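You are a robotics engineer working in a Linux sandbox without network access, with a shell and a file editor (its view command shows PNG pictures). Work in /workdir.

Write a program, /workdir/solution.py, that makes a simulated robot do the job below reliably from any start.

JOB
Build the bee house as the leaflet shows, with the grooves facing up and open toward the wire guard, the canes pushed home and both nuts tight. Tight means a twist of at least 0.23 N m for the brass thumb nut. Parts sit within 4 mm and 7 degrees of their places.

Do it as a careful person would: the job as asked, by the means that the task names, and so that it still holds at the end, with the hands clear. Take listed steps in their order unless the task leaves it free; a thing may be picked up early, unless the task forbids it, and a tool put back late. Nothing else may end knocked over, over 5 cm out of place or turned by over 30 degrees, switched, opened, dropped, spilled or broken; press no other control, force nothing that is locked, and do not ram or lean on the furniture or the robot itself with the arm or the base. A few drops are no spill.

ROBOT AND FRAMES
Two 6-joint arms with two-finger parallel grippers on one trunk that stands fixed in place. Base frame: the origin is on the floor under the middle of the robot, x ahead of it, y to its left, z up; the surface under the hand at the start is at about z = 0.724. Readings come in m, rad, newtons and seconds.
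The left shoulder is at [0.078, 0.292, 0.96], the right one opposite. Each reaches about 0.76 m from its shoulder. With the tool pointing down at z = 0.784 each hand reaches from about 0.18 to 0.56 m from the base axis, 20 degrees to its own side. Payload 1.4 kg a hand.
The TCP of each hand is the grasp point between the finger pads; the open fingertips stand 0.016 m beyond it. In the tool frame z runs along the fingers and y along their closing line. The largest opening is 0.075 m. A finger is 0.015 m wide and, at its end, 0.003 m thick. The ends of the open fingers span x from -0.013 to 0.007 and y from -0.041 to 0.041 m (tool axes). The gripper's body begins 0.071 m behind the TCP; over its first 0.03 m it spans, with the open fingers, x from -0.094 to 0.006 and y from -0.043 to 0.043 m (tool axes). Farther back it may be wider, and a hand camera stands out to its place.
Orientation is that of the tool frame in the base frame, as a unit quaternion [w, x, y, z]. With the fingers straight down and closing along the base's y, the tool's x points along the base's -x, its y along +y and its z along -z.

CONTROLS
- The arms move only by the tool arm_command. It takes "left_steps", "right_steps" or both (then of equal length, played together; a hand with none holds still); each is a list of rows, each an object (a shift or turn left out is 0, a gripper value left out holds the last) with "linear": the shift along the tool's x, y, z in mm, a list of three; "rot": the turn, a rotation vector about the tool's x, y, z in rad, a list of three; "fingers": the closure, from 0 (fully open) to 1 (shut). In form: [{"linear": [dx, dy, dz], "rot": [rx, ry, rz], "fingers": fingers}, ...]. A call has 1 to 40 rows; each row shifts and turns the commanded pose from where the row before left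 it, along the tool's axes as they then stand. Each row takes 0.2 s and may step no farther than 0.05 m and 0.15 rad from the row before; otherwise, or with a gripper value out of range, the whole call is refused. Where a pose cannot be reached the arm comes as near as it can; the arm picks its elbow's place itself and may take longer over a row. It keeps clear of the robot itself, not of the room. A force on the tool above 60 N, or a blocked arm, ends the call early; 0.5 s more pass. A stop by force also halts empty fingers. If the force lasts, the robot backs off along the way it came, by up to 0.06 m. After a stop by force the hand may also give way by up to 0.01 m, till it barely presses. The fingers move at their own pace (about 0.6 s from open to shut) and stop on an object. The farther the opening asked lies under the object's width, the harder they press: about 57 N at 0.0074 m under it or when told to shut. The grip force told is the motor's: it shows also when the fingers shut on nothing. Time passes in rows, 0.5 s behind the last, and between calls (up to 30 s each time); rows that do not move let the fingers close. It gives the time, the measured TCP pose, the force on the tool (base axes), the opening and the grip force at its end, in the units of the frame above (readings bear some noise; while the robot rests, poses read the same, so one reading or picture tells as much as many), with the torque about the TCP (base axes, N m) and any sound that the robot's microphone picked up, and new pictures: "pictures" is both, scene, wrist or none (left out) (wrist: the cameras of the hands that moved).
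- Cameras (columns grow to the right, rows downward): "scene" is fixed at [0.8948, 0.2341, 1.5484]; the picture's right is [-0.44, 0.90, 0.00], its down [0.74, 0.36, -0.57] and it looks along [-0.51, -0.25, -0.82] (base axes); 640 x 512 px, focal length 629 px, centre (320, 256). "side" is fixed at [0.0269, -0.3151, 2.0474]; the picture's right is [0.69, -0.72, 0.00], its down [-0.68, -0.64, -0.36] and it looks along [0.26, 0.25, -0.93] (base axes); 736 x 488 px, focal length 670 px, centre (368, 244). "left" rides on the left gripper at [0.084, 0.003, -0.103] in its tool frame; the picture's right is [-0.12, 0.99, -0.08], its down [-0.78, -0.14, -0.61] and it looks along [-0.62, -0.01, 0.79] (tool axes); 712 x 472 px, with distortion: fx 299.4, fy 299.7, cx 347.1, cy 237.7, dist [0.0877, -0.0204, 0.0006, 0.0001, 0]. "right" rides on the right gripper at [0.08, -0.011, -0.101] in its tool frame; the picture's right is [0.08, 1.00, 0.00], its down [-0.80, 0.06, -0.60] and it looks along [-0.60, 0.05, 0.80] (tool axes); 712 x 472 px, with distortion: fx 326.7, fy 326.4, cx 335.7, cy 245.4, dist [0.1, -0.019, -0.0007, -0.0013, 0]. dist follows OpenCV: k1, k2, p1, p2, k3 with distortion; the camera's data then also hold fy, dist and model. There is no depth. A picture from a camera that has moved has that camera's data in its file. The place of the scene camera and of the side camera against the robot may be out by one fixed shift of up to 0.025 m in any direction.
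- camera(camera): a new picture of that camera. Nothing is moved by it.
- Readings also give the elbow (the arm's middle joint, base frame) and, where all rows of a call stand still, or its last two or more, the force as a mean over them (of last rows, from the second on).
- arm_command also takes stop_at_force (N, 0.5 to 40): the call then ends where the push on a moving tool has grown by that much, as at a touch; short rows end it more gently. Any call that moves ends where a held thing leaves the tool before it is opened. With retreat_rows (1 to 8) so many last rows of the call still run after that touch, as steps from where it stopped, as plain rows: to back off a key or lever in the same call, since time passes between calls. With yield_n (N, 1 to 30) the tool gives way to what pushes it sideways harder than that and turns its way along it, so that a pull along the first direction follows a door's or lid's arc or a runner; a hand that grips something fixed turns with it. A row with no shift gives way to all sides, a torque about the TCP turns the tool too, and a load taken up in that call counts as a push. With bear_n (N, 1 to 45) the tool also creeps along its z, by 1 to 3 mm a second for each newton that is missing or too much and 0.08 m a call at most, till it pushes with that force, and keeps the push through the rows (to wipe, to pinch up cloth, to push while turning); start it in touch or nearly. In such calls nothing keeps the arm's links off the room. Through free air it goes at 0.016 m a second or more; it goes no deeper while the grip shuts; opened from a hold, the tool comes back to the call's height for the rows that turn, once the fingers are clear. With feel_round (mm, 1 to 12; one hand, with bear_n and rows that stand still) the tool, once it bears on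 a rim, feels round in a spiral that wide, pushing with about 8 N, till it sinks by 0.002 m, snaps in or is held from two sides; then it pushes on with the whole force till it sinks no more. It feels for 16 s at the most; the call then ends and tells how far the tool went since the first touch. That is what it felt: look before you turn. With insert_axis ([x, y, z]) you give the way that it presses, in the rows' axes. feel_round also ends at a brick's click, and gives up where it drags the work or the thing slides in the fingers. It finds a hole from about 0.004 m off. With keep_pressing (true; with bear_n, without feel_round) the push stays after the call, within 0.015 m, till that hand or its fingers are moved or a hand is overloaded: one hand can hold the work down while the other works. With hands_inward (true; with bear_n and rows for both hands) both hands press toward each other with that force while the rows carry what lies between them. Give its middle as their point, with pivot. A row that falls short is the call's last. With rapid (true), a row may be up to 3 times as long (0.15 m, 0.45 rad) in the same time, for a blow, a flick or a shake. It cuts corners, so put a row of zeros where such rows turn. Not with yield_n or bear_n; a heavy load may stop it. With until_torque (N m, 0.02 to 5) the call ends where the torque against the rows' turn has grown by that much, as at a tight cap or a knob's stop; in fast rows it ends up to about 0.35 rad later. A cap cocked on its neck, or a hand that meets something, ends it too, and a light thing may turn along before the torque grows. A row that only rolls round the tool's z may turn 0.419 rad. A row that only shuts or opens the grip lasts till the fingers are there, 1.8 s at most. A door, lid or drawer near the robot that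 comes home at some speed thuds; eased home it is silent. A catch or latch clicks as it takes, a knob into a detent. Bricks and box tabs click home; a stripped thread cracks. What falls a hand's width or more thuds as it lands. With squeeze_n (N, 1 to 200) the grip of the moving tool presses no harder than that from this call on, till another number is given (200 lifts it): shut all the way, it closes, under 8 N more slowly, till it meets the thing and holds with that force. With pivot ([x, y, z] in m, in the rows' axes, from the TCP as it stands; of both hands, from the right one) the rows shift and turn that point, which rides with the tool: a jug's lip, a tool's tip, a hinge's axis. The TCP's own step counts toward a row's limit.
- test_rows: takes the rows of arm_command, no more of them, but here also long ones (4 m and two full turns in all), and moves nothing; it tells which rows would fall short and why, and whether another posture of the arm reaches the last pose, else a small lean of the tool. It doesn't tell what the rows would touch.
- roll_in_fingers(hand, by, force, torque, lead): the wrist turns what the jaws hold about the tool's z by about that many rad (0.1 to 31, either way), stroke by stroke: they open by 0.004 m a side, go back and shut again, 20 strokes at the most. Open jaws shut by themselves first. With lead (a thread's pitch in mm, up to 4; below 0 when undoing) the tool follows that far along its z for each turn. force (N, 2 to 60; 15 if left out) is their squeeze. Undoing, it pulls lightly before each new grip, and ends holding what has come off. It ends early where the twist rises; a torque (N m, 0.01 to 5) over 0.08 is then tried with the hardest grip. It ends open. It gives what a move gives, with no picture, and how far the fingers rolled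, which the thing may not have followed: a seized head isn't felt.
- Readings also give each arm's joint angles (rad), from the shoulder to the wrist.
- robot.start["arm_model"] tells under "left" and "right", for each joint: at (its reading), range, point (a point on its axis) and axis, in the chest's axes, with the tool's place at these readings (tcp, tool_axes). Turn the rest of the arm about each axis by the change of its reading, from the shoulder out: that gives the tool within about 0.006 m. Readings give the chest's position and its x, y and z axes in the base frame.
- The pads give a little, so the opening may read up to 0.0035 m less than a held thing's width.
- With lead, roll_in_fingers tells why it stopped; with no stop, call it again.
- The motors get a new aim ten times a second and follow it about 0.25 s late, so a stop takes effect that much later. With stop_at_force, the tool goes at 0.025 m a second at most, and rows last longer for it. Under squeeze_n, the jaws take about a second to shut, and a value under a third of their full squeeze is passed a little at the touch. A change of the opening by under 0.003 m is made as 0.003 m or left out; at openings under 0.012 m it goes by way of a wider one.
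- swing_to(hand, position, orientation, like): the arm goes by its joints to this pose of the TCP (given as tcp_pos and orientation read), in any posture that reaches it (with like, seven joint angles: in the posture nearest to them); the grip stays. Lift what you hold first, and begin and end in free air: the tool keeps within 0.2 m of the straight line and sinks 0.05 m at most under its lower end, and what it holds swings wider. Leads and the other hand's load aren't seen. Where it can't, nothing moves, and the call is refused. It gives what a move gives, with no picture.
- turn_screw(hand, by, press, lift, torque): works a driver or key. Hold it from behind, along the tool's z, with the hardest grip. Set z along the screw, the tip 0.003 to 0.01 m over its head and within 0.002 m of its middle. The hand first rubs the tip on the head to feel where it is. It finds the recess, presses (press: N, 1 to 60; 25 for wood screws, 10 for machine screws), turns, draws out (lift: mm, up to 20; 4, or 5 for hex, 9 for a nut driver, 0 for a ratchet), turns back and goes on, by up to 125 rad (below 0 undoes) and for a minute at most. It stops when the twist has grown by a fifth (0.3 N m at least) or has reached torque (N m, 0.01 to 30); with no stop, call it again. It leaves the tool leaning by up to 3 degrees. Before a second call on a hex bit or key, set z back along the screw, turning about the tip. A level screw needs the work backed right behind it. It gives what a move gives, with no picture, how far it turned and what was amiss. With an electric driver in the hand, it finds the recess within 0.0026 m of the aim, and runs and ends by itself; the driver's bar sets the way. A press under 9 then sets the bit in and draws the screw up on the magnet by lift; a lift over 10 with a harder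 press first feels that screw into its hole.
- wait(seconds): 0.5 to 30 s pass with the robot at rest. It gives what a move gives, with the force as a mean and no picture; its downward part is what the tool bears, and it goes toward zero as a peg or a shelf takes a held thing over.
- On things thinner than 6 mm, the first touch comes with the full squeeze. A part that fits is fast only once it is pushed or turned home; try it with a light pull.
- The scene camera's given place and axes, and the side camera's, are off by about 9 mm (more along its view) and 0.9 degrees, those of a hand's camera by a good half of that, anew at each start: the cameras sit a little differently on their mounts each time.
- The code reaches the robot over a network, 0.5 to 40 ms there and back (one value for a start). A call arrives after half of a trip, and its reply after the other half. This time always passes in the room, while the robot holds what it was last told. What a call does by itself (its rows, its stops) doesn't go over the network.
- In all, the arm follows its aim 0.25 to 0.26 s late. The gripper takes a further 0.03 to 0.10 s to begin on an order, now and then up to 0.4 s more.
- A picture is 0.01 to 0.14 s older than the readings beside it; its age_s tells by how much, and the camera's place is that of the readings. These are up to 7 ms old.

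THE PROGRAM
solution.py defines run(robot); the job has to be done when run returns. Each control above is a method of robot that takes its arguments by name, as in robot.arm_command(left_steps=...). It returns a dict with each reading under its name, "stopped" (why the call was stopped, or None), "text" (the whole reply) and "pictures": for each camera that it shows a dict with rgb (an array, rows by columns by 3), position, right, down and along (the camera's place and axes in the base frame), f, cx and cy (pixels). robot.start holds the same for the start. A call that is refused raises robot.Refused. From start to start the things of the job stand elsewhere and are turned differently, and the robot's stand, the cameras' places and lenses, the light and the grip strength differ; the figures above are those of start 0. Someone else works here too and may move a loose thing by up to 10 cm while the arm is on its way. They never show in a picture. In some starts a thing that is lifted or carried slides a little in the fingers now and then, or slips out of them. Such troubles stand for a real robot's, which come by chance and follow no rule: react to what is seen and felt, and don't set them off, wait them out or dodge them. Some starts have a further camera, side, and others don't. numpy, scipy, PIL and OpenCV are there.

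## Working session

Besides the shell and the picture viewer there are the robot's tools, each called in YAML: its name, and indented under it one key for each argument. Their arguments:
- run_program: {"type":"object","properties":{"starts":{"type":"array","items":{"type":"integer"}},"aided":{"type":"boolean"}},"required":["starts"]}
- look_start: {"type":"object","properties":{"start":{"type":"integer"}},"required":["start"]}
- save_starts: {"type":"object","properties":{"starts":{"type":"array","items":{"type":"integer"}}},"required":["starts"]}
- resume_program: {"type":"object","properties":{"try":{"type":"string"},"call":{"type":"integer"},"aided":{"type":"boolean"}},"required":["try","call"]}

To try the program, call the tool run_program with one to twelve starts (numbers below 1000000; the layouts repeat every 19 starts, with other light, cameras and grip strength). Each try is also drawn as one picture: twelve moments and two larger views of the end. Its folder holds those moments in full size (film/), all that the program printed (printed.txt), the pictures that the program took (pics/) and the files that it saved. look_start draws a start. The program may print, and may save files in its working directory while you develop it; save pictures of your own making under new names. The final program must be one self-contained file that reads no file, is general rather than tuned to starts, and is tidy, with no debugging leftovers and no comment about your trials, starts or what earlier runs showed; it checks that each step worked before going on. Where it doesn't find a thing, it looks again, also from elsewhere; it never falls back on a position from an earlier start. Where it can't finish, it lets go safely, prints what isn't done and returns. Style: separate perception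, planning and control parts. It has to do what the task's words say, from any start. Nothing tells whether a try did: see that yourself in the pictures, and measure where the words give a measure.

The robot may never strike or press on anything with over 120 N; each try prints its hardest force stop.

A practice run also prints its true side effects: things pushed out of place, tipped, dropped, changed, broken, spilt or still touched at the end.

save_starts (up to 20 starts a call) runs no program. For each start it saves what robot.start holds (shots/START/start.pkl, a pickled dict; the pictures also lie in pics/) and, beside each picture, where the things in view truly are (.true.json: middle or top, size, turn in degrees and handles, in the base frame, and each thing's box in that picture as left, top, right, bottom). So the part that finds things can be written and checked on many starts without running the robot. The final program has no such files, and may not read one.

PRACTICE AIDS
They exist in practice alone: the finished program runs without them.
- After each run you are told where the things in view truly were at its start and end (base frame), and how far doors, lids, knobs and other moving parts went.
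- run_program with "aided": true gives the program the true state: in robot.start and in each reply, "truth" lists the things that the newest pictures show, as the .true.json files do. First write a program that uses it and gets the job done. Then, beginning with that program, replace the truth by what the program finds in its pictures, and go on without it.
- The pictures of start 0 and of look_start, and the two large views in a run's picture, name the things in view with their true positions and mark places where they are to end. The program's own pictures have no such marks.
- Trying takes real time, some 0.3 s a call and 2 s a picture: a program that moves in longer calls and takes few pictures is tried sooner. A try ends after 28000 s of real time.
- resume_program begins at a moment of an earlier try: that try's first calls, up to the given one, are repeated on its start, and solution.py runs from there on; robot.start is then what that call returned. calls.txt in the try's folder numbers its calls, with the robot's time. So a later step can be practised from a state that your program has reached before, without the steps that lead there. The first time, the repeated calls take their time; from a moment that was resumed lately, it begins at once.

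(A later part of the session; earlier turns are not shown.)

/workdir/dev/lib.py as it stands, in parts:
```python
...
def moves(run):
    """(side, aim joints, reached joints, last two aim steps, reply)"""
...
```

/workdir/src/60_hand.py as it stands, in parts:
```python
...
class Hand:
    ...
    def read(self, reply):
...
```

View /workdir/tmp/a.png

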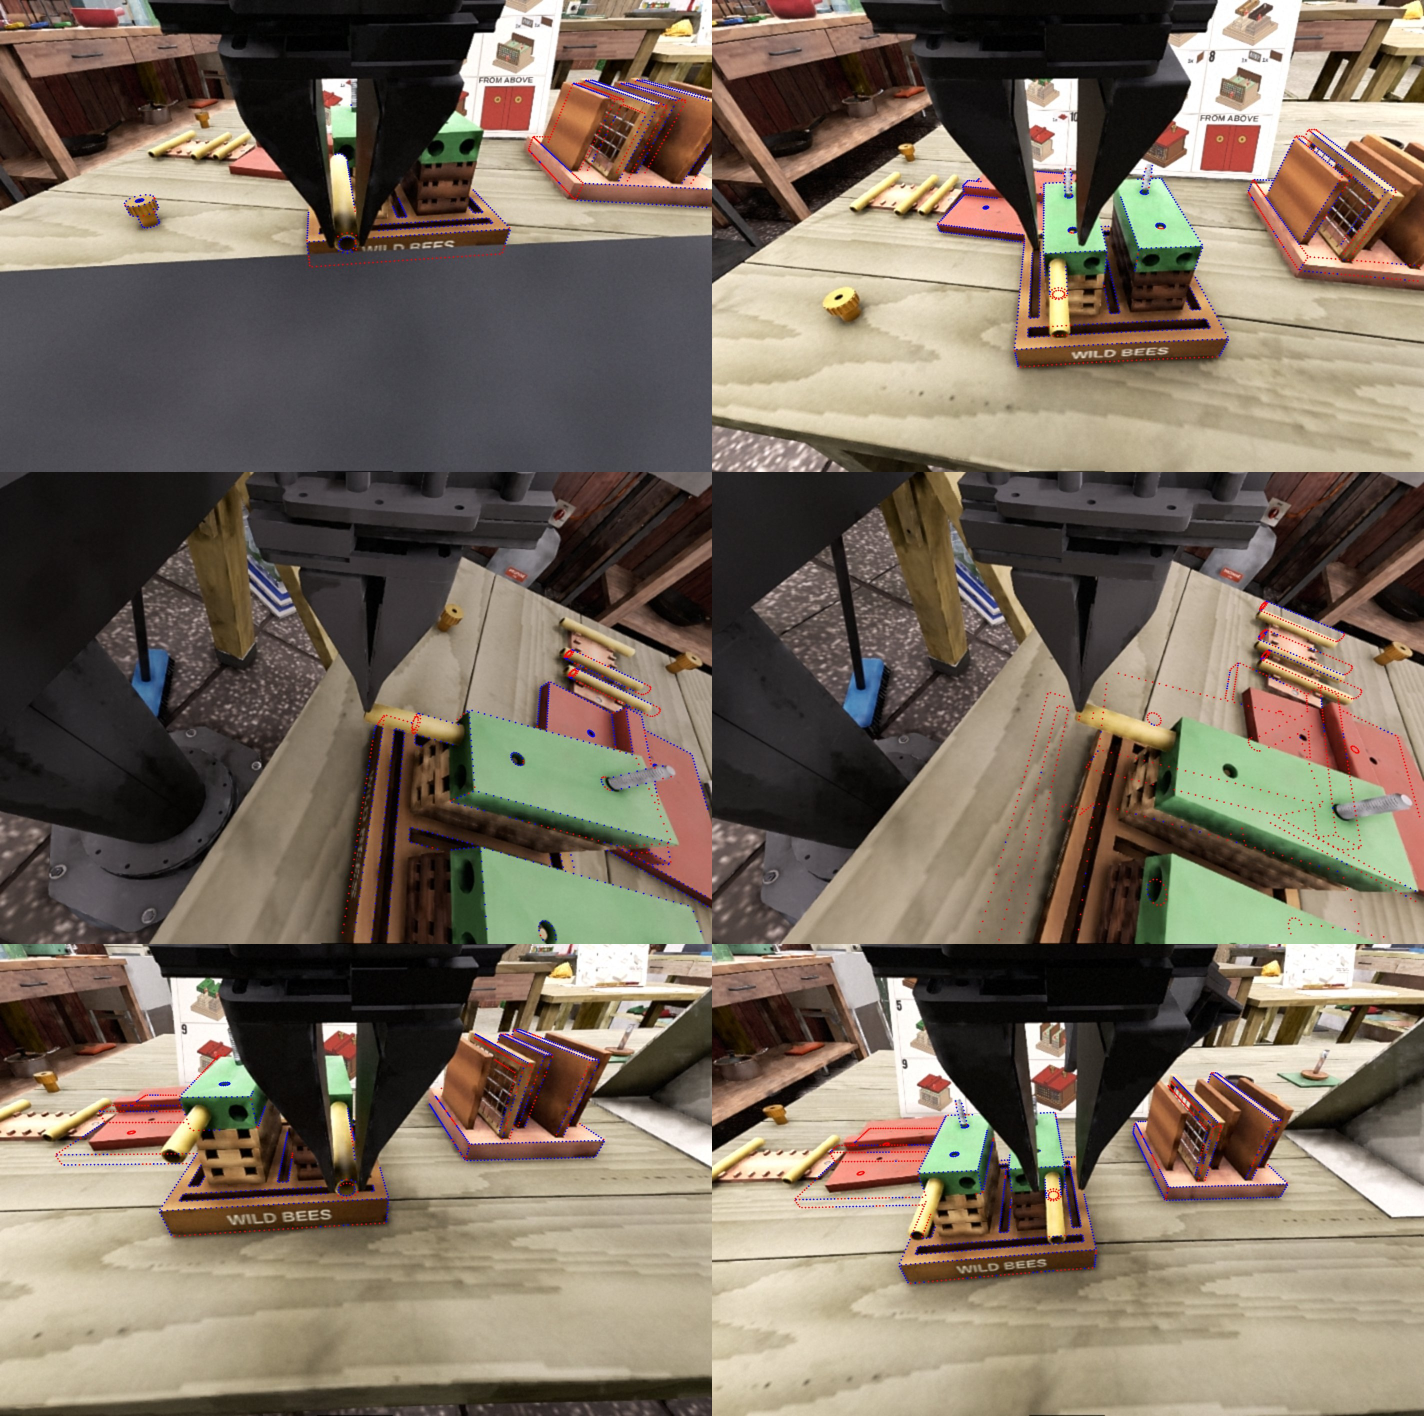

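```bash
cd /workdir && grep -E 'fly r|at grip|hover|before' runs/044_start4/trace.txt | head -60 | cut -c1-150; cat tr; sed -n 1,219p src/10_geometry.py | grep -n -A60 '^class Kinematics' | sed -n 1,20p
```

```text
9     fly r - [-5.5 -4.1 11.7 -9.5 -5.7 -9.1] [0.00 0.00 0.00 0.00 0.00 0.00] [1.0 1.0 1.0 -1.0 1.0 1.0]
10    at grip [1.2 -1.4 -0.16]
13     fly r pale t [-1.8 -1.9 10.7 -4.8 -0.25 5.0] [0.55 0.41 -0.60 0.60 0.57 0.60] [-1.0 1.0 -1.0 1.0 -1.0 -1.0]
13    hover [1.1 0.17 -1.8 -0.06 0.05 -0.25] grasp [24.3 0.61 19.2 179.7 30.0 -0.23]
21     fly r - [6.5 -4.6 -5.7 13.3 4.9 6.7] [0.73 0.60 -1.2 1.1 0.59 0.10] [1.0 -1.0 1.0 -1.0 1.0 1.0]
22    at grip [0.47 -0.82 -1.4]
25     fly r dark t [-3.6 -7.7 12.0 -4.5 -0.38 -1.6] [0.13 1.1 -0.63 0.48 0.10 -0.50] [-1.0 1.0 -1.0 1.0 1.0 1.0]
25    hover [-0.21 0.85 0.18 0.04 -0.11 0.04] grasp [24.6 0.68 21.4 179.9 29.8 -0.23]
33     fly r - [-7.8 7.0 -6.5 10.9 -1.1 -8.2] [0.49 1.7 -1.2 0.93 0.14 -0.34] [-1.0 1.0 1.0 -1.0 -1.0 -1.0]
34    at grip [1.2 -3.9 0.23]
37     fly r pale t [-4.9 -3.0 11.7 -7.4 -2.5 -5.3] [1.1 1.1 -0.63 0.33 0.25 0.26] [1.0 1.0 -1.0 1.0 -1.0 -1.0]
37    hover [-0.63 2.2 -1.9 0.06 -0.11 -0.16] grasp [5.0 0.64 20.0 -179.9 19.4 -0.17]
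41    before [0.62 2.3 -1.4 0.10 0.21 0.12]
49     fly r - [-6.2 14.5 2.2 -11.7 -1.7 -3.2] [1.6 1.4 -1.2 0.93 0.50 0.79] [-1.0 1.0 1.0 -1.0 -1.0 -1.0]
50    at grip [1.7 -1.2 0.84]
53     fly r dark t [-0.61 -5.9 17.6 -10.7 -1.9 -0.22] [2.2 0.76 -1.4 1.5 0.66 1.1] [1.0 1.0 -1.0 1.0 0.89 1.0]
53    hover [0.44 0.93 -1.9 -0.02 -0.25 -0.24] grasp [5.4 0.71 19.2 179.9 29.4 -0.16]
57    before [2.8 0.34 -2.6 -0.16 0.14 0.26]
65     fly r - [4.6 -3.4 15.9 -7.9 4.5 3.0] [2.2 1.3 -2.0 2.1 0.85 1.1] [1.0 1.0 1.0 -1.0 1.0 -0.54]
66    at grip [0.51 0.17 -1.8]
69     fly r pale t [-6.1 -3.5 11.2 -0.76 -3.6 0.46] [1.8 1.7 -2.6 2.7 0.41 0.83] [-0.55 1.0 1.0 -1.0 1.0 1.0]
69    hover [-1.2 2.9 -1.7 -0.53 0.22 -0.11] grasp [27.4 0.87 17.6 -179.8 50.2 0.28]
77     fly r - [-5.4 -0.98 4.0 -8.4 0.17 -1.8] [2.4 2.0 -3.2 2.8 0.77 0.79] [-1.0 -1.0 1.0 1.0 -1.0 -1.0]
78    at grip [2.9 0.52 1.9]
81     fly r dark t [-2.0 2.2 6.0 -7.5 -1.3 -10.7] [2.9 2.1 -3.7 3.4 0.75 0.96] [1.0 1.0 -1.0 1.0 1.0 1.0]
85     fly r - [-1.5 9.3 -0.03 3.6 2.0 1.7] [3.1 1.9 -4.2 4.0 0.88 1.6] [-1.0 1.0 -1.0 1.0 -1.0 -1.0]
86    at grip [0.88 3.9 2.0]
89     fly r dark t [2.8 -8.7 18.0 -10.1 -1.1 1.6] [3.3 1.3 -4.2 3.6 0.68 1.4] [1.0 1.0 -1.0 -1.0 1.0 1.0]
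89    hover [0.47 -1.6 -1.3 0.63 -0.33 -0.14] grasp [4.6 0.89 18.4 179.9 30.0 0.35]
93    before [4.3 2.2 -2.9 -0.04 0.30 0.48]
104    before [2.2 -0.31 -1.9 0.45 0.09 -0.68]
115    before [4.1 1.9 -1.2 -0.03 0.03 0.04]
131     fly r - [5.6 -7.1 19.4 -10.0 2.4 9.0] [3.0 1.9 -4.8 4.2 0.79 1.2] [1.0 1.0 1.0 -1.0 -1.0 1.0]
132    at grip [3.4 -2.2 0.02]
135     fly r cane b [2.2 -10.2 17.3 -6.0 0.93 -0.86] [2.4 2.5 -5.4 4.8 0.55 0.64] [-1.0 -1.0 1.0 -1.0 -1.0 -1.0]
135    hover [1.9 -0.98 -0.18 0.34 0.23 0.03] grasp [7.0 0.68 21.2 -180.0 19.8 0.08]
139    before [1.4 2.2 -0.49 -0.14 -0.14 0.08]
150    before [4.7 1.3 -2.0 0.16 -0.07 -0.06]
160     fly r - [3.1 -12.4 28.8 -15.5 -3.6 2.3] [2.2 3.1 -6.0 5.4 0.45 0.72] [1.0 1.0 -1.0 -1.0 1.0 1.0]
161    at grip [3.5 -2.7 0.08]
164     fly r cane b [0.76 -3.4 3.1 -0.17 -0.69 1.3] [1.9 3.7 -6.6 6.0 0.82 0.49] [-0.78 1.0 1.0 -1.0 -0.93 -0.67]
164    hover [-0.75 -1.2 1.5 -0.33 -0.22 0.03] grasp [8.2 0.74 19.7 -179.7 29.9 0.06]
168    before [-0.09 2.6 -3.5 -0.06 0.24 0.06]
176     fly r - [0.21 -11.3 34.4 -15.0 -3.9 2.0] [1.8 4.1 -6.9 6.1 0.88 0.36] [-0.75 1.0 1.0 -1.0 -0.98 1.0]
177    at grip [1.5 -3.7 2.9]
184     fly r - [-4.4 4.1 10.7 -6.0 -4.1 -3.7] [1.8 4.7 -7.5 6.7 1.3 0.17] [-0.79 1.0 1.0 -1.0 -1.0 -0.68]
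185    at grip [1.9 2.5 1.1]
192    at grip [0.32 -0.16 0.33]
195     fly r - [-15.7 -13.1 12.3 -6.0 1.3 -11.9] [2.2 4.2 -8.1 7.3 1.7 0.53] [-1.0 -1.0 1.0 1.0 -1.0 -1.0]
196    hover [7.2 8.5 -3.0 -1.1 0.69 0.15] grasp [-48.2 -0.50 12.8 0.55 18.9 0.13]
203     fly r - [11.1 -16.2 10.4 7.9 8.4 6.2] [2.8 4.8 -8.7 7.9 1.6 1.1] [1.0 1.0 1.0 -1.0 1.0 0.63]
206     fly r - [-2.8 -10.2 21.2 -9.4 -5.9 -2.9] [2.2 5.4 -9.3 7.3 0.96 0.53] [-1.0 -1.0 1.0 -1.0 -1.0 1.0]
208    at grip [0.43 -0.62 -0.34]
211     fly r - [-19.5 -4.3 6.5 -2.2 -1.1 -19.9] [2.5 6.0 -9.9 7.9 1.5 0.82] [-1.0 -1.0 -1.0 1.0 -1.0 -1.0]
214     fly r - [-3.4 3.3 11.9 -5.9 -5.6 -7.2] [3.1 6.5 -10.5 8.1 1.7 1.4] [1.0 1.0 -1.0 -1.0 -1.0 1.0]
215    hover [2.9 -0.85 -0.84 0.22 0.16 -0.01] grasp [-51.0 -0.10 14.9 0.43 18.8 -0.32]
222     fly r - [7.2 -11.0 1.4 14.1 7.8 8.5] [3.5 6.1 -11.1 8.7 2.2 2.0] [1.0 1.0 1.0 -1.0 1.0 -0.08]
226     fly r - [6.6 2.7 1.9 0.99 1.4 5.4] [2.9 6.7 -11.3 8.1 1.6 1.4] [1.0 1.0 1.0 -1.0 -0.94 1.0]
230    at grip [25.9 -2.0 -11.5]
235    at grip [23.0 -1.6 -11.7]
#!/bin/bash
cd /workdir; d=$(ls -d runs/${1}* | tail -1); cat $d/trace.txt
127:class Kinematics:
128-    """One arm: what its joint readings mean, and where its tool truly is for them."""
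129-
130-    LOW = np.array([-2.583, -1.535, 0.035, -1.535, 0.035, -2.059])
131-    HIGH = np.array([3.019, 2.059, 3.054, 1.535, 3.106, 2.059])
132-    UPPER_ARM, FOREARM, WRIST, HAND = 264.0, (245.0, 60.0), 74.0, (166.3, -44.0)
133-    TOOL_AXES = spin(1, np.pi / 2)
134-    # The errors, six of each: joint offsets, joint sag per N m, twist of the shoulder, twist of the camera.
135-    USUAL = np.r_[0, 0.003, -0.007, 0, 0, 0, 0, 0.0007, 0.0013, 0.013, 0.023, 0, 0, 0, 0, 0, -0.013, 0, np.zeros(6)]
136-    SPREAD = np.r_[0.02, 0.012, 0.012, 0.05, 0.04, 0.05, 1e-6, 0.0005, 0.0005, 0.003, 0.005, 1e-6,
137-                   4, 4, 4, 0.007, 0.008, 1e-6, 4, 4, 4, 0.006, 0.006, 0.006]
138-
139-    def __init__(self, side):
140-        self.sign = 1 if side == "right" else -1
141-        self.base = np.array([60.0, -300.0 * self.sign, 960.0])
142-        self.errors = self.USUAL.copy()
143-        self.bracket = np.eye(4)
144-
145-    def links(self, joints):
146-        """The frames of the six joints and of the tool."""
```

```bash
cd /workdir && sed -n '/^class Kinematics/,$p' src/10_geometry.py | sed -n 20,200p; cat dev/lib.py | cut -c1-200
```

```text
        """The frames of the six joints and of the tool."""
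        q, sign = np.moveaxis(joints, -1, 0), self.sign
        steps = [shift(*self.base) @ spin(2, sign * q[0]),
                 shift(20) @ spin(1, q[1]),
                 shift(z=self.UPPER_ARM) @ spin(1, q[2] - np.pi / 2),
                 shift(self.FOREARM[0], 0, self.FOREARM[1]) @ spin(1, q[3]),
                 shift(self.WRIST) @ spin(2, sign * (np.pi / 2 - q[4])),
                 spin(0, sign * q[5]),
                 shift(self.HAND[0], 0, self.HAND[1]) @ self.TOOL_AXES]
        return list(itertools.accumulate(steps, np.matmul))

    def nominal_tool(self, joints):
        return self.links(joints)[-1]

    def nominal_joints(self, tool):
        """Joint angles for a tool pose, with the elbow up; the arm is stretched where it is too far."""
        wrist = transform(tool, [self.HAND[1], 0, -self.HAND[0]]) - self.base
        azimuth = np.arctan2(wrist[..., 1], wrist[..., 0])
        local = spin(2, -azimuth) @ tool
        sweep = np.arcsin(np.clip(local[..., 1, 2], -1, 1))
        pitch = np.arctan2(-local[..., 2, 2], local[..., 0, 2])
        reach = norm(wrist[..., :2]) - 20 - self.WRIST * np.cos(pitch)
        height = wrist[..., 2] + self.WRIST * np.sin(pitch)
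        upper, fore = self.UPPER_ARM, np.hypot(*self.FOREARM)
        bend = np.arccos(np.clip((reach ** 2 + height ** 2 - upper ** 2 - fore ** 2) / (2 * upper * fore), -1, 0.999))
        shoulder = np.arctan2(reach, height) - np.arctan2(fore * np.sin(bend), upper + fore * np.cos(bend))
        elbow = bend + np.arctan2(self.FOREARM[1], self.FOREARM[0])
        rest = spin(2, -sweep) @ spin(1, -pitch) @ local @ self.TOOL_AXES.T
        roll = np.arctan2(rest[..., 2, 1], rest[..., 1, 1])
        return np.stack([self.sign * azimuth, shoulder, elbow, pitch - shoulder - elbow + np.pi / 2,
                         np.pi / 2 - self.sign * sweep, self.sign * roll], -1)

    def gravity(self, joints):
        """The torque of the arm's weight at each joint (N m)."""
        links = self.links(joints)
        masses = [(1, 1.47, (0, 0, 132)), (2, 0.98, (122, 0, 30)), (3, 0.47, (37, 0, 0)), (5, 1.0, (50, 0, -3))]
        axes = [(2, self.sign), (1, 1), (1, 1), (1, 1), (2, -self.sign), (0, self.sign)]
        torques = []
        for joint, (axis, sign) in enumerate(axes):
            lever = sum(mass * (transform(links[link], centre) - links[joint][..., :3, 3])
                        for link, mass, centre in masses if link >= joint)
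            torques.append(sign * dot(links[joint][..., :3, axis], np.cross(lever, -0.00981 * Z)))
        return np.stack(torques, -1)

    def torques(self, joints, force):
        """The torque at each joint (N m) that makes the fingertips push with a force."""
        nudged = joints[..., None, :] + np.r_[np.zeros((1, 6)), 1e-3 * np.eye(6)]
        tips = transform(self.nominal_tool(nudged), 12 * Z)
        return (tips[..., 1:, :] - tips[..., :1, :]) @ force

    def joint_error(self, joints, errors):
        return errors[..., :6] + errors[..., 6:12] * self.gravity(joints)

    def seat(self, errors):
        return shift(*self.base) @ twist(errors[..., 12:18]) @ shift(*-self.base)

    def tool(self, joints, errors=None):
        errors = self.errors if errors is None else errors
        return self.seat(errors) @ self.nominal_tool(joints + self.joint_error(joints, errors))

    def mount(self, errors=None):
        """The camera's pose in the tool frame."""
        errors = self.errors if errors is None else errors
        return rigid(np.eye(3), errors[..., 18:21]) @ self.bracket @ twist(errors[..., 18:] * [0, 0, 0, 1, 1, 1])

    def joints(self, tool):
        """The joint readings at which the tool truly has this pose."""
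        true = self.nominal_joints(inverse(self.seat(self.errors)) @ tool)
        return true - self.joint_error(true - self.errors[:6], self.errors)

    def margin(self, joints):
        """The least distance of any joint from its limit or of the elbow from straight (rad)."""
        room = np.minimum(joints - self.LOW, self.HIGH - joints).min(-1)
        return np.minimum(room, 0.5 * (joints[..., 2] - 0.45))
import glob,os,sys,pickle,json,time
for _f in sorted(glob.glob('/workdir/src/*.py')): exec(compile(open(_f).read(),_f,'exec'))
import tools
VERBOSE=False
def trace(*a):
    if VERBOSE: print(*a)
np.set_printoptions(precision=2,suppress=True,linewidth=200)
def overlay(view,parts,others=None,scale=2,crop=True,match=False):
    im=cv2.resize(view.rgb[...,::-1],None,fx=scale,fy=scale,interpolation=cv2.INTER_CUBIC);allp=[]
    for p in parts:
        so=np.concatenate([np.zeros((0,8,3))]+[o.solids for o in (others if others is not None else parts) if o is not p])
        e=visible_edges(p,view,so)
        if not len(e): continue
        uv=(view.project(e['point'])+.5)*scale-.5;allp.append(uv)
        px,off,tr,sh=match_edges(e,view,1.5)
        for u,o,t in zip(uv,off,tr): cv2.circle(im,tuple(int(round(a*8)) for a in u),9,(255,0,0) if abs(o)<1 and t>.4 else (0,0,255),-1,cv2.LINE_AA,3)
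    if crop and allp:
        a=np.concatenate(allp);lo=np.maximum(a.min(0)-40,0).astype(int);hi=(a.max(0)+40).astype(int);im=im[lo[1]:hi[1],lo[0]:hi[0]]
    return im[::-1,::-1].copy()
def pack(ims,width=1900,out='tmp/a.png'):
    rows=[[]];w=0
    for i in ims:
        if w+i.shape[1]>width and rows[-1]: rows.append([]);w=0
        rows[-1].append(i);w+=i.shape[1]+4
    M=np.zeros((sum(max(i.shape[0] for i in r)+4 for r in rows),max(sum(i.shape[1]+4 for i in r) for r in rows),3),np.uint8);y=0
    for r in rows:
        x=0
        for i in r: M[y:y+i.shape[0],x:x+i.shape[1]]=i;x+=i.shape[1]+4
        y+=max(i.shape[0] for i in r)+4
    cv2.imwrite(out,M)
def truth(s):
    things={}
    for f in glob.glob(f'/workdir/shots/{s}/pics/*.true.json'):
        for t in json.load(open(f))['things']: things[(t['name'],tuple(t['centre']))]=t
    return list(things.values())
class FakeRobot:
    def __init__(s,start): s.start=start
def load_views(run,n=99):
    L=tools.rec(run);R=FakeRobot(L[0][2]);H={s:Hand(R,s) for s in ('left','right')};V=[]
    for name,kw,r in L[:n+1]:
        for s,h in H.items():
            if s+'_tcp_pos' in r: h.read(r)
            if s in (r.get('pictures') or {}): V.append(View(r['pictures'][s],h.arm,h.joints,h.width))
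    return H,V
def srun(s): return ('013' if s<10 else '014')+f'_start{s}'
def survey_data(s,redo=False):
    H,V=load_views(srun(s));f=f'/workdir/tmp/cal{s}.pkl'
    if redo or not os.path.exists(f):
        C=Calibration(V);good=np.bincount(C.point_of,C.misfit<1)>=3
        pickle.dump(([(h.arm.errors,h.arm.bracket) for h in H.values()],[v.pose for v in V],C.table,C.points[good],np.bincount(C.view_of,C.misfit<1).astype(int),C.state),open(f,'wb'))
    E,P,table,pts,cnt,state=pickle.load(open(f,'rb'))
    for h,e in zip(H.values(),E): h.arm.errors,h.arm.bracket=e
    for v,p in zip(V,P): v.pose=p
    return H,V,table,pts,cnt,state
def ortho(V,height,low=(100,-620),high=(800,560),cell=1.5):
    g=np.mgrid[high[0]:low[0]:-cell,high[1]:low[1]:-cell];P=np.dstack([*g,np.full(g.shape[1:],height)])
    tot=np.zeros(P.shape);W=np.zeros(P.shape[:2])
    for v in V:
        px=v.project(P);si=v.eye-P;w=(si[...,2]/dot(si,si)*300)**8*v.inside(px)*(sample(v.clear,px)>0)
        tot+=w[...,None]*sample(v.rgb,px);W+=w
    im=(tot/(W[...,None]+1e-12)).astype(np.uint8)[...,::-1].copy()
    return im,(lambda p:np.stack([(high[1]-np.asarray(p)[...,1])/cell,(high[0]-np.asarray(p)[...,0])/cell],-1))
def drawpart(im,to,p,txt='',col=(255,0,0)):
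    b=p.shape.bounds;c=transform(p.pose,[[b[0,0],b[0,1],0],[b[1,0],b[0,1],0],[b[1,0]+10,0,0],[b[1,0],b[1,1],0],[b[0,0],b[1,1],0]])
    cv2.polylines(im,[(to(c)*8).astype(np.int32)],True,col,1,cv2.LINE_AA,3)
    if txt: cv2.putText(im,txt,tuple((to(p.pose[:3,3])-[16,0]).astype(int)),0,0.45,(0,0,0),3);cv2.putText(im,txt,tuple((to(p.pose[:3,3])-[16,0]).astype(int)),0,0.45,(255,255,255),1)
SHAPES={v.name:v for v in list(globals().values()) if isinstance(v,Shape)}
def load_room(s):
    H,V=load_views(srun(s));E,P,table,parts,clutter=pickle.load(open(f'/workdir/tmp/room{s}.pkl','rb'))
    for h,e in zip(H.values(),E): h.arm.errors,h.arm.bracket=e
    for v,p in zip(V,P): v.pose=p
    R=Room.__new__(Room);R.table=table;R.parts=[Part(SHAPES[n],p) for n,p in parts];R.clutter=clutter;R.sightings={}
    return H,V,R
def drawroom(V,R,cell=2.0,txt=''):
    im,to=ortho(V,R.table+12,(120,-680),(860,580),cell)
    for p in R.parts: drawpart(im,to,p)
    for c in R.clutter: cv2.rectangle(im,tuple(to(c[0]).astype(int)),tuple(to(c[7]).astype(int)),(0,0,255),1)
    cv2.putText(im,str(txt),(5,25),0,0.9,(0,255,255),2)
    return im
def load_state(run,n=None):
    d=sorted(glob.glob(f'/workdir/runs/{run}*'))[-1]
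    f=f'{d}/state{n}.pkl' if n is not None else max(glob.glob(d+'/state*.pkl'),key=lambda p:int(p.split('state')[1][:-4]))
    class U(pickle.Unpickler):
        def persistent_load(s,k): return SHAPES[k[1]] if k[0]=='shape' else None if k[0]=='robot' else np.broadcast_to(np.uint8(0),k[1]) if k[0]=='zeros' else globals()[k[1]]
    return U(open(f,'rb')).load()
def moves(run):
    """(side, aim joints, reached joints, last two aim steps, reply)"""
    L=tools.rec(run,False);out=[]
    def T(r,s): return rigid(Rotation.from_quat(r[s+'_orientation'],scalar_first=True).as_matrix(),1000*np.array(r[s+'_tcp_pos']))
    for s in ('left','right'):
        K=Kinematics(s);aim=T(L[0][2],s);st=np.zeros(6)
        for i,(n,kw,r) in enumerate(L):
            if s+'_steps' not in kw: continue
            for row in kw[s+'_steps']:
                q0=K.nominal_joints(aim);aim=aim@twist(np.r_[row.get('linear',[0,0,0]),row.get('rot',[0,0,0])].astype(float));st=np.clip(st+(K.nominal_joints(aim)-q0)/.006,-1,1)
            if r['stopped']: aim=T(r,s);continue
            out.append((s,i,K.nominal_joints(aim),K.nominal_joints(T(r,s)),st,(T(r,s)-aim)[:3,3],r))
    return out
def view_at(run,n,b):
    d=os.path.basename(sorted(glob.glob(f'/workdir/runs/{run}*'))[-1]);L=tools.rec(d,False);P=L[n][2]['pictures'];side=[k for k in P if k in('left','right')][0];p=P[side];p['rgb']=cv2.imread(p['file']
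    h=b.hands[side=='right'];h.read([r for _,_,r in L[:n+1] if side+'_tcp_pos' in r][-1])
    return View(p,h.arm,h.joints,h.width)
def rectify(v,frame,xs,ys,res=0.2):
    g=np.mgrid[xs[1]:xs[0]:-res,ys[1]:ys[0]:-res];P=transform(frame,np.dstack([*g,0*g[0]]).reshape(-1,3)).reshape(*g.shape[1:],3)
    im=cv2.remap(v.rgb[...,::-1].copy(),v.project(P).astype(np.float32),None,cv2.INTER_CUBIC)
    for x in range(int(np.ceil(xs[0]/10))*10,xs[1],10): r=int((xs[1]-x)/res);cv2.line(im,(0,r),(8,r),(0,0,255));cv2.putText(im,str(x),(10,r+4),0,.4,(0,0,255));im[r,::6]=(0,0,255)
    for y in range(int(np.ceil(ys[0]/10))*10,ys[1],10): r=int((ys[1]-y)/res);cv2.putText(im,str(y),(r-8,14),0,.4,(0,0,255));im[::6,min(r,im.shape[1]-1)]=(0,0,255)
    return im
def loadb(f):
    class U(pickle.Unpickler):
        def persistent_load(s,k): return SHAPES[k[1]] if k[0]=='shape' else None if k[0]=='robot' else np.broadcast_to(np.uint8(0),k[1]) if k[0]=='zeros' else globals()[k[1]]
    return U(open(f,'rb')).load()
def why(b,hand,tool,width,*left):
    ob=np.concatenate([b.planner.obstacles(hand.held,*left),b.planner.other(hand).solids]);q=hand.arm.joints(tool);S=arm_solids(hand.arm,q,tool,width,hand.load)
    g=np.array([gaps(S[:,None],x[None]) for x in ob]);i,j=np.unravel_index(g.argmin(),g.shape)
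    return f'gap {g.min():.1f} own {j} vs {ob[i].mean(0).round()} margin {hand.arm.margin(q):.2f} q {q}'
```

```bash
cd /workdir && cat > tmp/m.py <<'E'
exec(open('dev/lib.py').read())
for run in ['044_start4','044_start5','044_start11','044_start2']+[os.path.basename(d) for d in sorted(glob.glob('runs/043*'))]:
    M=moves(run)
    for s in ('left','right'):
        m=[x for x in M if x[0]==s and np.abs(x[6][s+'_force']).max()<2.5]
        if len(m)<15: continue
        E=np.array([x[5] for x in m]);print(run,s[0],' '.join(f'{m[i][1]}:'+str(np.median(E[i:i+14],0).round(1)) for i in range(0,len(m)-7,14)))
E
./py tmp/m.py | cut -c1-330
```

```text
044_start4 l 1:[ 0.4 -0.3  1.4] 194:[-0.5  0.3  1.8] 217:[-25.6   6.    6.4] 240:[-25.4   5.1   6.2] 256:[-25.5   5.2   6.4]
044_start4 r 1:[-0.9 -0.5  0.1] 15:[-0.2  0.2  1.3] 33:[-0.5 -2.1  1. ] 51:[-0.6 -1.3  0.8] 70:[-0.  -1.6 -0.7] 86:[-3.3 -1.5 -0.6] 108:[-3.7 -1.   0.2] 128:[-3.5 -1.5 -0.9] 148:[-1.5 -1.   0.5] 165:[-0.8 -2.5  0.6] 180:[-1.3 -2.9 -1.1]
044_start5 l 1:[-0.  -0.4  0.6] 49:[-2.5 -5.1 -3.8]
044_start5 r 1:[-0.2 -0.5 -0.2] 18:[-0.4 -0.5  0.5] 33:[ 0.5  1.1 -1.8]
044_start11 l 1:[ 0.5 -0.7  0.4] 18:[0.8 0.1 1.1] 139:[ 0.1 -0.1  1. ]
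044_start11 r 1:[ 0.2 -0.2 -0.4] 24:[1.4 0.2 0.2] 49:[1.3 0.2 1.5] 64:[ 1.2  0.8 -0.6] 81:[ 0.8  0.1 -0.6] 96:[-0.6 -0.  -1.7] 112:[-0.4  0.6 -0.2] 128:[ -6.4 -57.9  67.7] 161:[ -6.8 -33.8  89.3] 175:[ -7.  -33.8  90.1]
044_start2 l 1:[-0.2 -0.6  1.1] 16:[-0.4 -0.3  1.2] 30:[-0.4 -0.3  2.2] 55:[-0.4 -0.5  0. ] 91:[-0.9 -1.1  1.4] 130:[-0.6 -0.9  0.1]
044_start2 r 1:[ 0.1 -0.3  0.3] 40:[ 0.3 -0.4  2.2] 77:[ 1.3 -0.2  1.1] 104:[-1.8  0.1  1. ] 120:[-1.6  0.1  1.5] 151:[-2.8 -1.   2.4] 170:[-1.8 -3.3 11.9] 188:[-1.4 -7.5 11. ] 204:[-2.3 -8.2 10.4] 224:[-3.2 -8.1 11. ] 245:[-3.6 -8.5 10.7] 259:[-4.  -8.4 10.4] 276:[-4.5 -8.  11.1] 293:[-5.1 -8.3 10.3] 309:[-5.9 -8.7 10.3] 325:[-
043_start0 r 1:[-0.5 -0.1 -0.1] 15:[-0.7  0.1  1.3]
043_start2 l 1:[ 0.  -0.6  1.2] 18:[-0.  -0.2  1.5] 34:[ 0.3 -0.1  3.1] 57:[ 0.1 -0.   1.9] 92:[ 0.5 -0.1  3. ] 126:[0.9 0.6 2.5]
043_start2 r 1:[0.4 0.1 0.5] 45:[ 0.9 -0.8  1.2] 83:[ 1.4 -0.5  0.9] 112:[ 0.7 -0.6  0.1]
043_start3 l 1:[0.  0.2 0.6] 17:[0.2 0.8 0.8] 97:[0.8 0.8 1.7] 143:[ 0.3 -0.   0.8] 159:[0.2 0.5 1.1] 174:[-0.3  0.4  1.9] 189:[0.2 0.6 2.2] 209:[ 1.5 -0.5  2.5] 233:[1.4 0.4 0.6]
043_start3 r 1:[ 0.3  0.3 -0.1] 24:[0.  1.  1.3] 38:[-0.   1.   0.8] 65:[-0.   1.1  0.5] 80:[0.  0.2 0.3] 96:[-0.2  0.5  0.1] 123:[-0.6  0.5  0.5] 137:[-0.5  1.   0. ] 228:[-0.7  0.8 -0.4] 249:[-1.2  0.9 -1.7] 264:[-1.9  1.  -1.7] 295:[-2.2  1.1 -3.2]
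043_start5 l 1:[ 0.  -0.7  1.2] 49:[-0.2 -0.5  0.2] 76:[-0.3  0.2 -0. ] 92:[-0.4 -0.3  0.1] 106:[-0.1 -0.5  0.9] 141:[-0.8  1.2  0.9]
043_start5 r 1:[-0.3 -0.6 -0.1] 17:[-0.6 -0.6  0.6] 34:[-1.4 -0.2  1. ] 63:[-0.8 -0.1  1.8] 123:[-0.4  0.4  2. ]
```

```bash
cd /workdir && for d in runs/03[5-9]* runs/04*; do [ -f $d/trace.txt ] && awk -v d=$(basename $d) '/PLAN/{c=($3=="cane" && $4!="block")} c&&/release|pushed|placed|SETB/{print d,$0}' $d/trace.txt; done | cut -c1-130 | tail -70; ls runs | tail -25 | tr '\n' ' '; sed -n '/^def cane/,/^$/p;/^CANE /,/^$/p' src/20_shapes.py | head -30
```

```text
043_start3 178    release 18.00 22.77 [0.00 1.6 -0.80] [-1.0 1.8 0.80]
043_start3 180    placed 0.62 [-23.2 0.41 0.29 -0.57 4.7 0.93]
043_start3 182    pushed [-0.67 -0.02 -2.1] [-2.6 1.8 0.80]
043_start3 183    placed 0.53 [1.1 -0.75 0.52 -0.79 1.5 -0.60]
043_start3 191    release 16.00 20.81 [0.00 0.55 -0.98] [-2.8 0.10 0.70]
043_start3 193    placed 0.64 [-23.3 0.02 -0.58 -0.47 3.1 -0.60]
043_start3 196    pushed [-0.64 0.97 -3.1] [-2.5 -0.40 1.0]
043_start3 197    placed 0.50 [1.2 0.74 -0.20 0.18 1.4 0.34]
043_start3 206    release 18.00 20.24 [0.00 1.0 -1.9] [-2.8 1.1 1.6]
043_start3 208    placed 0.64 [-23.7 0.53 0.34 0.36 3.6 -0.69]
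043_start3 211    pushed [-0.59 1.1 -2.5] [-2.7 0.00 2.0]
043_start3 212    placed 0.36 [0.74 0.47 0.10 -0.18 0.40 -0.45]
043_start3 221    release 21.00 20.98 [0.00 0.33 -0.00] [-1.5 0.90 -0.90]
043_start3 223    placed 0.64 [-21.3 0.07 0.04 0.15 3.4 -0.32]
043_start3 226    pushed [-0.50 1.4 -2.3] [-3.3 -0.50 0.70]
043_start3 227    placed 0.00 [11.0 -0.67 0.28 -0.51 1.1 0.27]
043_start5 169 SETBACK the floor has been moved
043_start5 169 SETBACK the cane can neither be fitted nor put down
043_start5 169 SETBACK the cane can neither be fitted nor put down
043_start5 169 SETBACK the cane can neither be fitted nor put down
043_start5 169 SETBACK the cane can neither be fitted nor put down
043_start5 169 SETBACK the cane can neither be fitted nor put down
043_start5 169 SETBACK the cane can neither be fitted nor put down
043_start5 169 SETBACK the cane can neither be fitted nor put down
044_start4 199    release 19.00 31.59 [0.00 1.4 3.5] [-5.4 1.7 1.2]
044_start4 201    placed 0.39 [-19.8 -0.09 -0.36 -0.30 0.85 0.05]
044_start4 206 SETBACK the floor has been moved
044_start4 214 SETBACK the floor has been moved
044_start4 218    release 16.00 52.44 [0.00 0.43 1.9] [-4.6 3.5 1.5]
044_start4 220    placed 0.39 [-16.4 -0.03 0.01 -0.58 -1.5 0.10]
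044_start4 224    pushed [-34.4 -5.1 5.1] [-6.2 -0.10 9.4]
044_start4 225    placed 0.71 [-44.3 0.15 -0.03 0.33 0.51 -0.10]
044_start4 227    pushed [-0.27 -0.98 -3.8] [-2.6 -0.50 0.50]
044_start4 228    placed 0.49 [1.1 0.97 0.33 -0.31 1.4 0.22]
044_start4 233 SETBACK the grasp of the cane failed
044_start4 238 SETBACK the grasp of the cane failed
044_start4 243 SETBACK the grasp of the cane failed
044_start4 248 SETBACK the grasp of the cane failed
044_start4 253 SETBACK the grasp of the cane failed
044_start4 258 SETBACK the grasp of the cane failed
044_start4 263 SETBACK the grasp of the cane failed
044_start4 268 SETBACK the grasp of the cane failed
027_start1 028_start1 029_start1 030_start1 031_start1 032_start1 033_start1 034_start1 035_start1 036_start1 037_start1 038_start1 039_start1 040_start1 041_start1 042_start1 043_start0 043_start2 043_start3 043_start5 044_start11 044_start2 044_start4 044_start5 045_start13 def cane_shape():
    shape = Shape("cane", 0.0, symmetry=2, hue=(-1.0, 0.9))
    shape.bar((-49, 0, 0), (49, 0, 0), 6.0)
    for end in (-1, 1):
        shape.ring((end * 49.5, 0, 0), 5.9, end * X, hole=False, weight=0.7)
        shape.ring((end * 50, 0, 0), 4.0, end * X)
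    return shape
```

```bash
cd /workdir && sed -n '/^class Placed/,/^def /p;/^class Part/,/^def /p' src/*.py | head -90; cat dev/sub.py; cat dev/dry.py | cut -c1-220
```

```text
class Placed:
    """Something with a pose; while it is attached to a parent, it moves with it."""

    def __init__(self, frame):
        self.local, self.parent = frame, None

    @property
    def pose(self):
        return self.parent.pose @ self.local if self.parent else self.local

    @pose.setter
    def pose(self, frame):
        self.local = inverse(self.parent.pose) @ frame if self.parent else frame

    def attach(self, parent):
        frame, self.parent = self.pose, parent
        self.pose = twist(untwist(frame))


class Kinematics:
    """One arm: what its joint readings mean, and where its tool truly is for them."""

    LOW = np.array([-2.583, -1.535, 0.035, -1.535, 0.035, -2.059])
    HIGH = np.array([3.019, 2.059, 3.054, 1.535, 3.106, 2.059])
    UPPER_ARM, FOREARM, WRIST, HAND = 264.0, (245.0, 60.0), 74.0, (166.3, -44.0)
    TOOL_AXES = spin(1, np.pi / 2)
    # The errors, six of each: joint offsets, joint sag per N m, twist of the shoulder, twist of the camera.
    USUAL = np.r_[0, 0.003, -0.007, 0, 0, 0, 0, 0.0007, 0.0013, 0.013, 0.023, 0, 0, 0, 0, 0, -0.013, 0, np.zeros(6)]
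    SPREAD = np.r_[0.02, 0.012, 0.012, 0.05, 0.04, 0.05, 1e-6, 0.0005, 0.0005, 0.003, 0.005, 1e-6,
                   4, 4, 4, 0.007, 0.008, 1e-6, 4, 4, 4, 0.006, 0.006, 0.006]

    def __init__(self, side):
        self.sign = 1 if side == "right" else -1
        self.base = np.array([60.0, -300.0 * self.sign, 960.0])
        self.errors = self.USUAL.copy()
        self.bracket = np.eye(4)

    def links(self, joints):
        """The frames of the six joints and of the tool."""
        q, sign = np.moveaxis(joints, -1, 0), self.sign
        steps = [shift(*self.base) @ spin(2, sign * q[0]),
                 shift(20) @ spin(1, q[1]),
                 shift(z=self.UPPER_ARM) @ spin(1, q[2] - np.pi / 2),
                 shift(self.FOREARM[0], 0, self.FOREARM[1]) @ spin(1, q[3]),
                 shift(self.WRIST) @ spin(2, sign * (np.pi / 2 - q[4])),
                 spin(0, sign * q[5]),
                 shift(self.HAND[0], 0, self.HAND[1]) @ self.TOOL_AXES]
        return list(itertools.accumulate(steps, np.matmul))

    def nominal_tool(self, joints):
        return self.links(joints)[-1]

    def nominal_joints(self, tool):
        """Joint angles for a tool pose, with the elbow up; the arm is stretched where it is too far."""
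        wrist = transform(tool, [self.HAND[1], 0, -self.HAND[0]]) - self.base
        azimuth = np.arctan2(wrist[..., 1], wrist[..., 0])
        local = spin(2, -azimuth) @ tool
        sweep = np.arcsin(np.clip(local[..., 1, 2], -1, 1))
        pitch = np.arctan2(-local[..., 2, 2], local[..., 0, 2])
        reach = norm(wrist[..., :2]) - 20 - self.WRIST * np.cos(pitch)
        height = wrist[..., 2] + self.WRIST * np.sin(pitch)
        upper, fore = self.UPPER_ARM, np.hypot(*self.FOREARM)
        bend = np.arccos(np.clip((reach ** 2 + height ** 2 - upper ** 2 - fore ** 2) / (2 * upper * fore), -1, 0.999))
        shoulder = np.arctan2(reach, height) - np.arctan2(fore * np.sin(bend), upper + fore * np.cos(bend))
        elbow = bend + np.arctan2(self.FOREARM[1], self.FOREARM[0])
        rest = spin(2, -sweep) @ spin(1, -pitch) @ local @ self.TOOL_AXES.T
        roll = np.arctan2(rest[..., 2, 1], rest[..., 1, 1])
        return np.stack([self.sign * azimuth, shoulder, elbow, pitch - shoulder - elbow + np.pi / 2,
                         np.pi / 2 - self.sign * sweep, self.sign * roll], -1)

    def gravity(self, joints):
        """The torque of the arm's weight at each joint (N m)."""
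        links = self.links(joints)
        masses = [(1, 1.47, (0, 0, 132)), (2, 0.98, (122, 0, 30)), (3, 0.47, (37, 0, 0)), (5, 1.0, (50, 0, -3))]
        axes = [(2, self.sign), (1, 1), (1, 1), (1, 1), (2, -self.sign), (0, self.sign)]
        torques = []
        for joint, (axis, sign) in enumerate(axes):
            lever = sum(mass * (transform(links[link], centre) - links[joint][..., :3, 3])
                        for link, mass, centre in masses if link >= joint)
            torques.append(sign * dot(links[joint][..., :3, axis], np.cross(lever, -0.00981 * Z)))
        return np.stack(torques, -1)

    def torques(self, joints, force):
        """The torque at each joint (N m) that makes the fingertips push with a force."""
        nudged = joints[..., None, :] + np.r_[np.zeros((1, 6)), 1e-3 * np.eye(6)]
        tips = transform(self.nominal_tool(nudged), 12 * Z)
        return (tips[..., 1:, :] - tips[..., :1, :]) @ force

    def joint_error(self, joints, errors):
        return errors[..., :6] + errors[..., 6:12] * self.gravity(joints)
def sub(f,a,b,n=1):
    import glob
    f=glob.glob(f'/workdir/src/{f}*')[0] if '/' not in f else f
    s=open(f).read(); assert s.count(a)==1 or (n==0 and a in s),(f,s.count(a),a); open(f,'w').write(s.replace(a,b))
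def cut(f,a,z,b):
    """replace from a up to (not including) z"""
    import glob
    f=glob.glob(f'/workdir/src/{f}*')[0] if '/' not in f else f
    s=open(f).read(); assert s.count(a)==1,(f,s.count(a),a); i=s.index(a); j=s.index(z,i+1) if z else len(s); open(f,'w').write(s[:i]+b+s[j:])
exec(open('dev/lib.py').read())
import traceback
def save(b): pass
class FR:
    class Refused(Exception): pass
    def __init__(s,b): s.b=b;s.aim={h.side:h.reading for h in b.hands};s.w={h.side:75. for h in b.hands};s.n=0;s.want=0;s.tq=0
    def arm_command(s,**kw):
        s.n+=1;r={}
        for h in s.b.hands:
            k=h.side
            for row in kw.get(k+'_steps',[]):
                s.aim[k]=s.aim[k]@twist(np.r_[row.get('linear',[0,0,0]),row.get('rot',[0,0,0])].astype(float))
                if 'fingers' in row: s.w[k]=max(75*(1-row['fingers']),s.want)
            q=h.arm.nominal_joints(s.aim[k])-h.lead-h.droop
            if h.held: q=q-(h.pressing(q,Z*h.held.shape.weight)-q)
            T=h.arm.nominal_tool(np.clip(q,h.arm.LOW,h.arm.HIGH))
            r.update({k+'_orientation':Rotation.from_matrix(T[:3,:3]).as_quat(scalar_first=True),k+'_tcp_pos':T[:3,3]/1000,k+'_width':s.w[k]/1000,k+'_force':[0,0,0],k+'_wrist_torque':[0,0,s.tq]})
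        return r
class FF:
    def quality(s,p,unseen=0): return .85
class Dry(Builder):
    def look(s,hands,doubts):
        for h in hands: h.view.pose=h.pose@h.arm.mount()
        for p,d in doubts.items():
            p.direction_proof=9
            if p.shape is NUT and d is ON_THREAD: p.local=shift(z=-min(3,p.local[2,3]-114))@p.local
            elif not p.parent: p.local=p.local@pose(*s.rng.normal(size=2)*.7,0,s.rng.normal()*.3)
        return FF()
    def grip(s,h,p,g):
        s.robot.want=GRASPS[p.shape].width-1
        try: super().grip(h,p,g)
        finally: s.robot.want=0
    def pick(s,h,p,g):
        super().pick(h,p,g);p.local=p.local@pose(*s.rng.normal(size=6)*((1.5,.3,1,.5,1,.5) if p.shape is not NUT else (.5,.5,1,0,0,0)))
    def turn(s,h,t,firm):
        s.robot.want=22;s.robot.tq=.4
        try: return super().turn(h,t,firm)
        finally: s.robot.want=0
    def bring_floor_near(s,place):
        super().bring_floor_near(place);s.floor.local=shift(*s.rng.normal(size=2)*(8,2))@s.floor.local@pose(yaw=s.rng.normal()*2);OUT.append('@%d,%d,%d'%tuple(coordinates(s.floor.pose)[[0,1,3]]))
    def search(s,shape,near=None): s.room.parts.append(Part(shape,pose(*HIDDEN[:2],s.room.table,HIDDEN[2])));return s.room.parts[-1]
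def trace(*a):
    k=a[0].strip()
    if k=='PLAN': OUT.append(''.join(x[0] for x in a[1].split()).upper()+a[2][0]+(f'({a[3]:.0f})' if a[3]>6 else ''))
    elif k=='SETBACK': OUT.append('!!'+str(a[1]))
    elif k in('slide','stroke'): OUT.append(k)
    elif k=='floor path' and a[3]<0: OUT.append(f'gap{a[3]:.0f}')
    elif k=='nut' and OUT[-1]!=f'n{a[1][0]}{a[2]}': OUT.append(f'n{a[1][0]}{a[2]}')
if __name__=='__main__':
  for arg in sys.argv[1:]:
    s=int(arg)%19;b=loadb(f'tmp/b{s}.pkl');b.__class__=Dry;b.rng=np.random.default_rng(int(arg));b.planner.chance=np.random.default_rng(int(arg));b.robot=FR(b);b.steps=leaflet_steps();b.planner.ground=Planner(b.room,b.ha
    if s==11: u=[u for u in truth(11) if 'dark' in u['name'] and u['centre'][1]<-.4][0];HIDDEN=(u['centre'][0]*1000-17,u['centre'][1]*1000+2,u['yaw']+90)
    for h in b.hands: h.robot=b.robot;h.aim=h.reading
    try: b.build();b.withdraw();res='OK'
    except Setback as e:
        res='FAIL';src=open('dev/rec.py').read();_pk=pickle;Rec=FR;exec(src[src.index('class _P('):src.index('def save(')]);b.__class__=Builder;_P(open(f'tmp/f{s}.pkl','wb')).dump(b)
    except Exception: res='CRASH '+traceback.format_exc(-2)
    print(arg,res,b.robot.n,f'{time.time()-t:.0f}s',' '.join(k+(f'x{n}' if n>1 else '') for k,n in ((k,len(list(g))) for k,g in itertools.groupby(OUT))),flush=True)
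```

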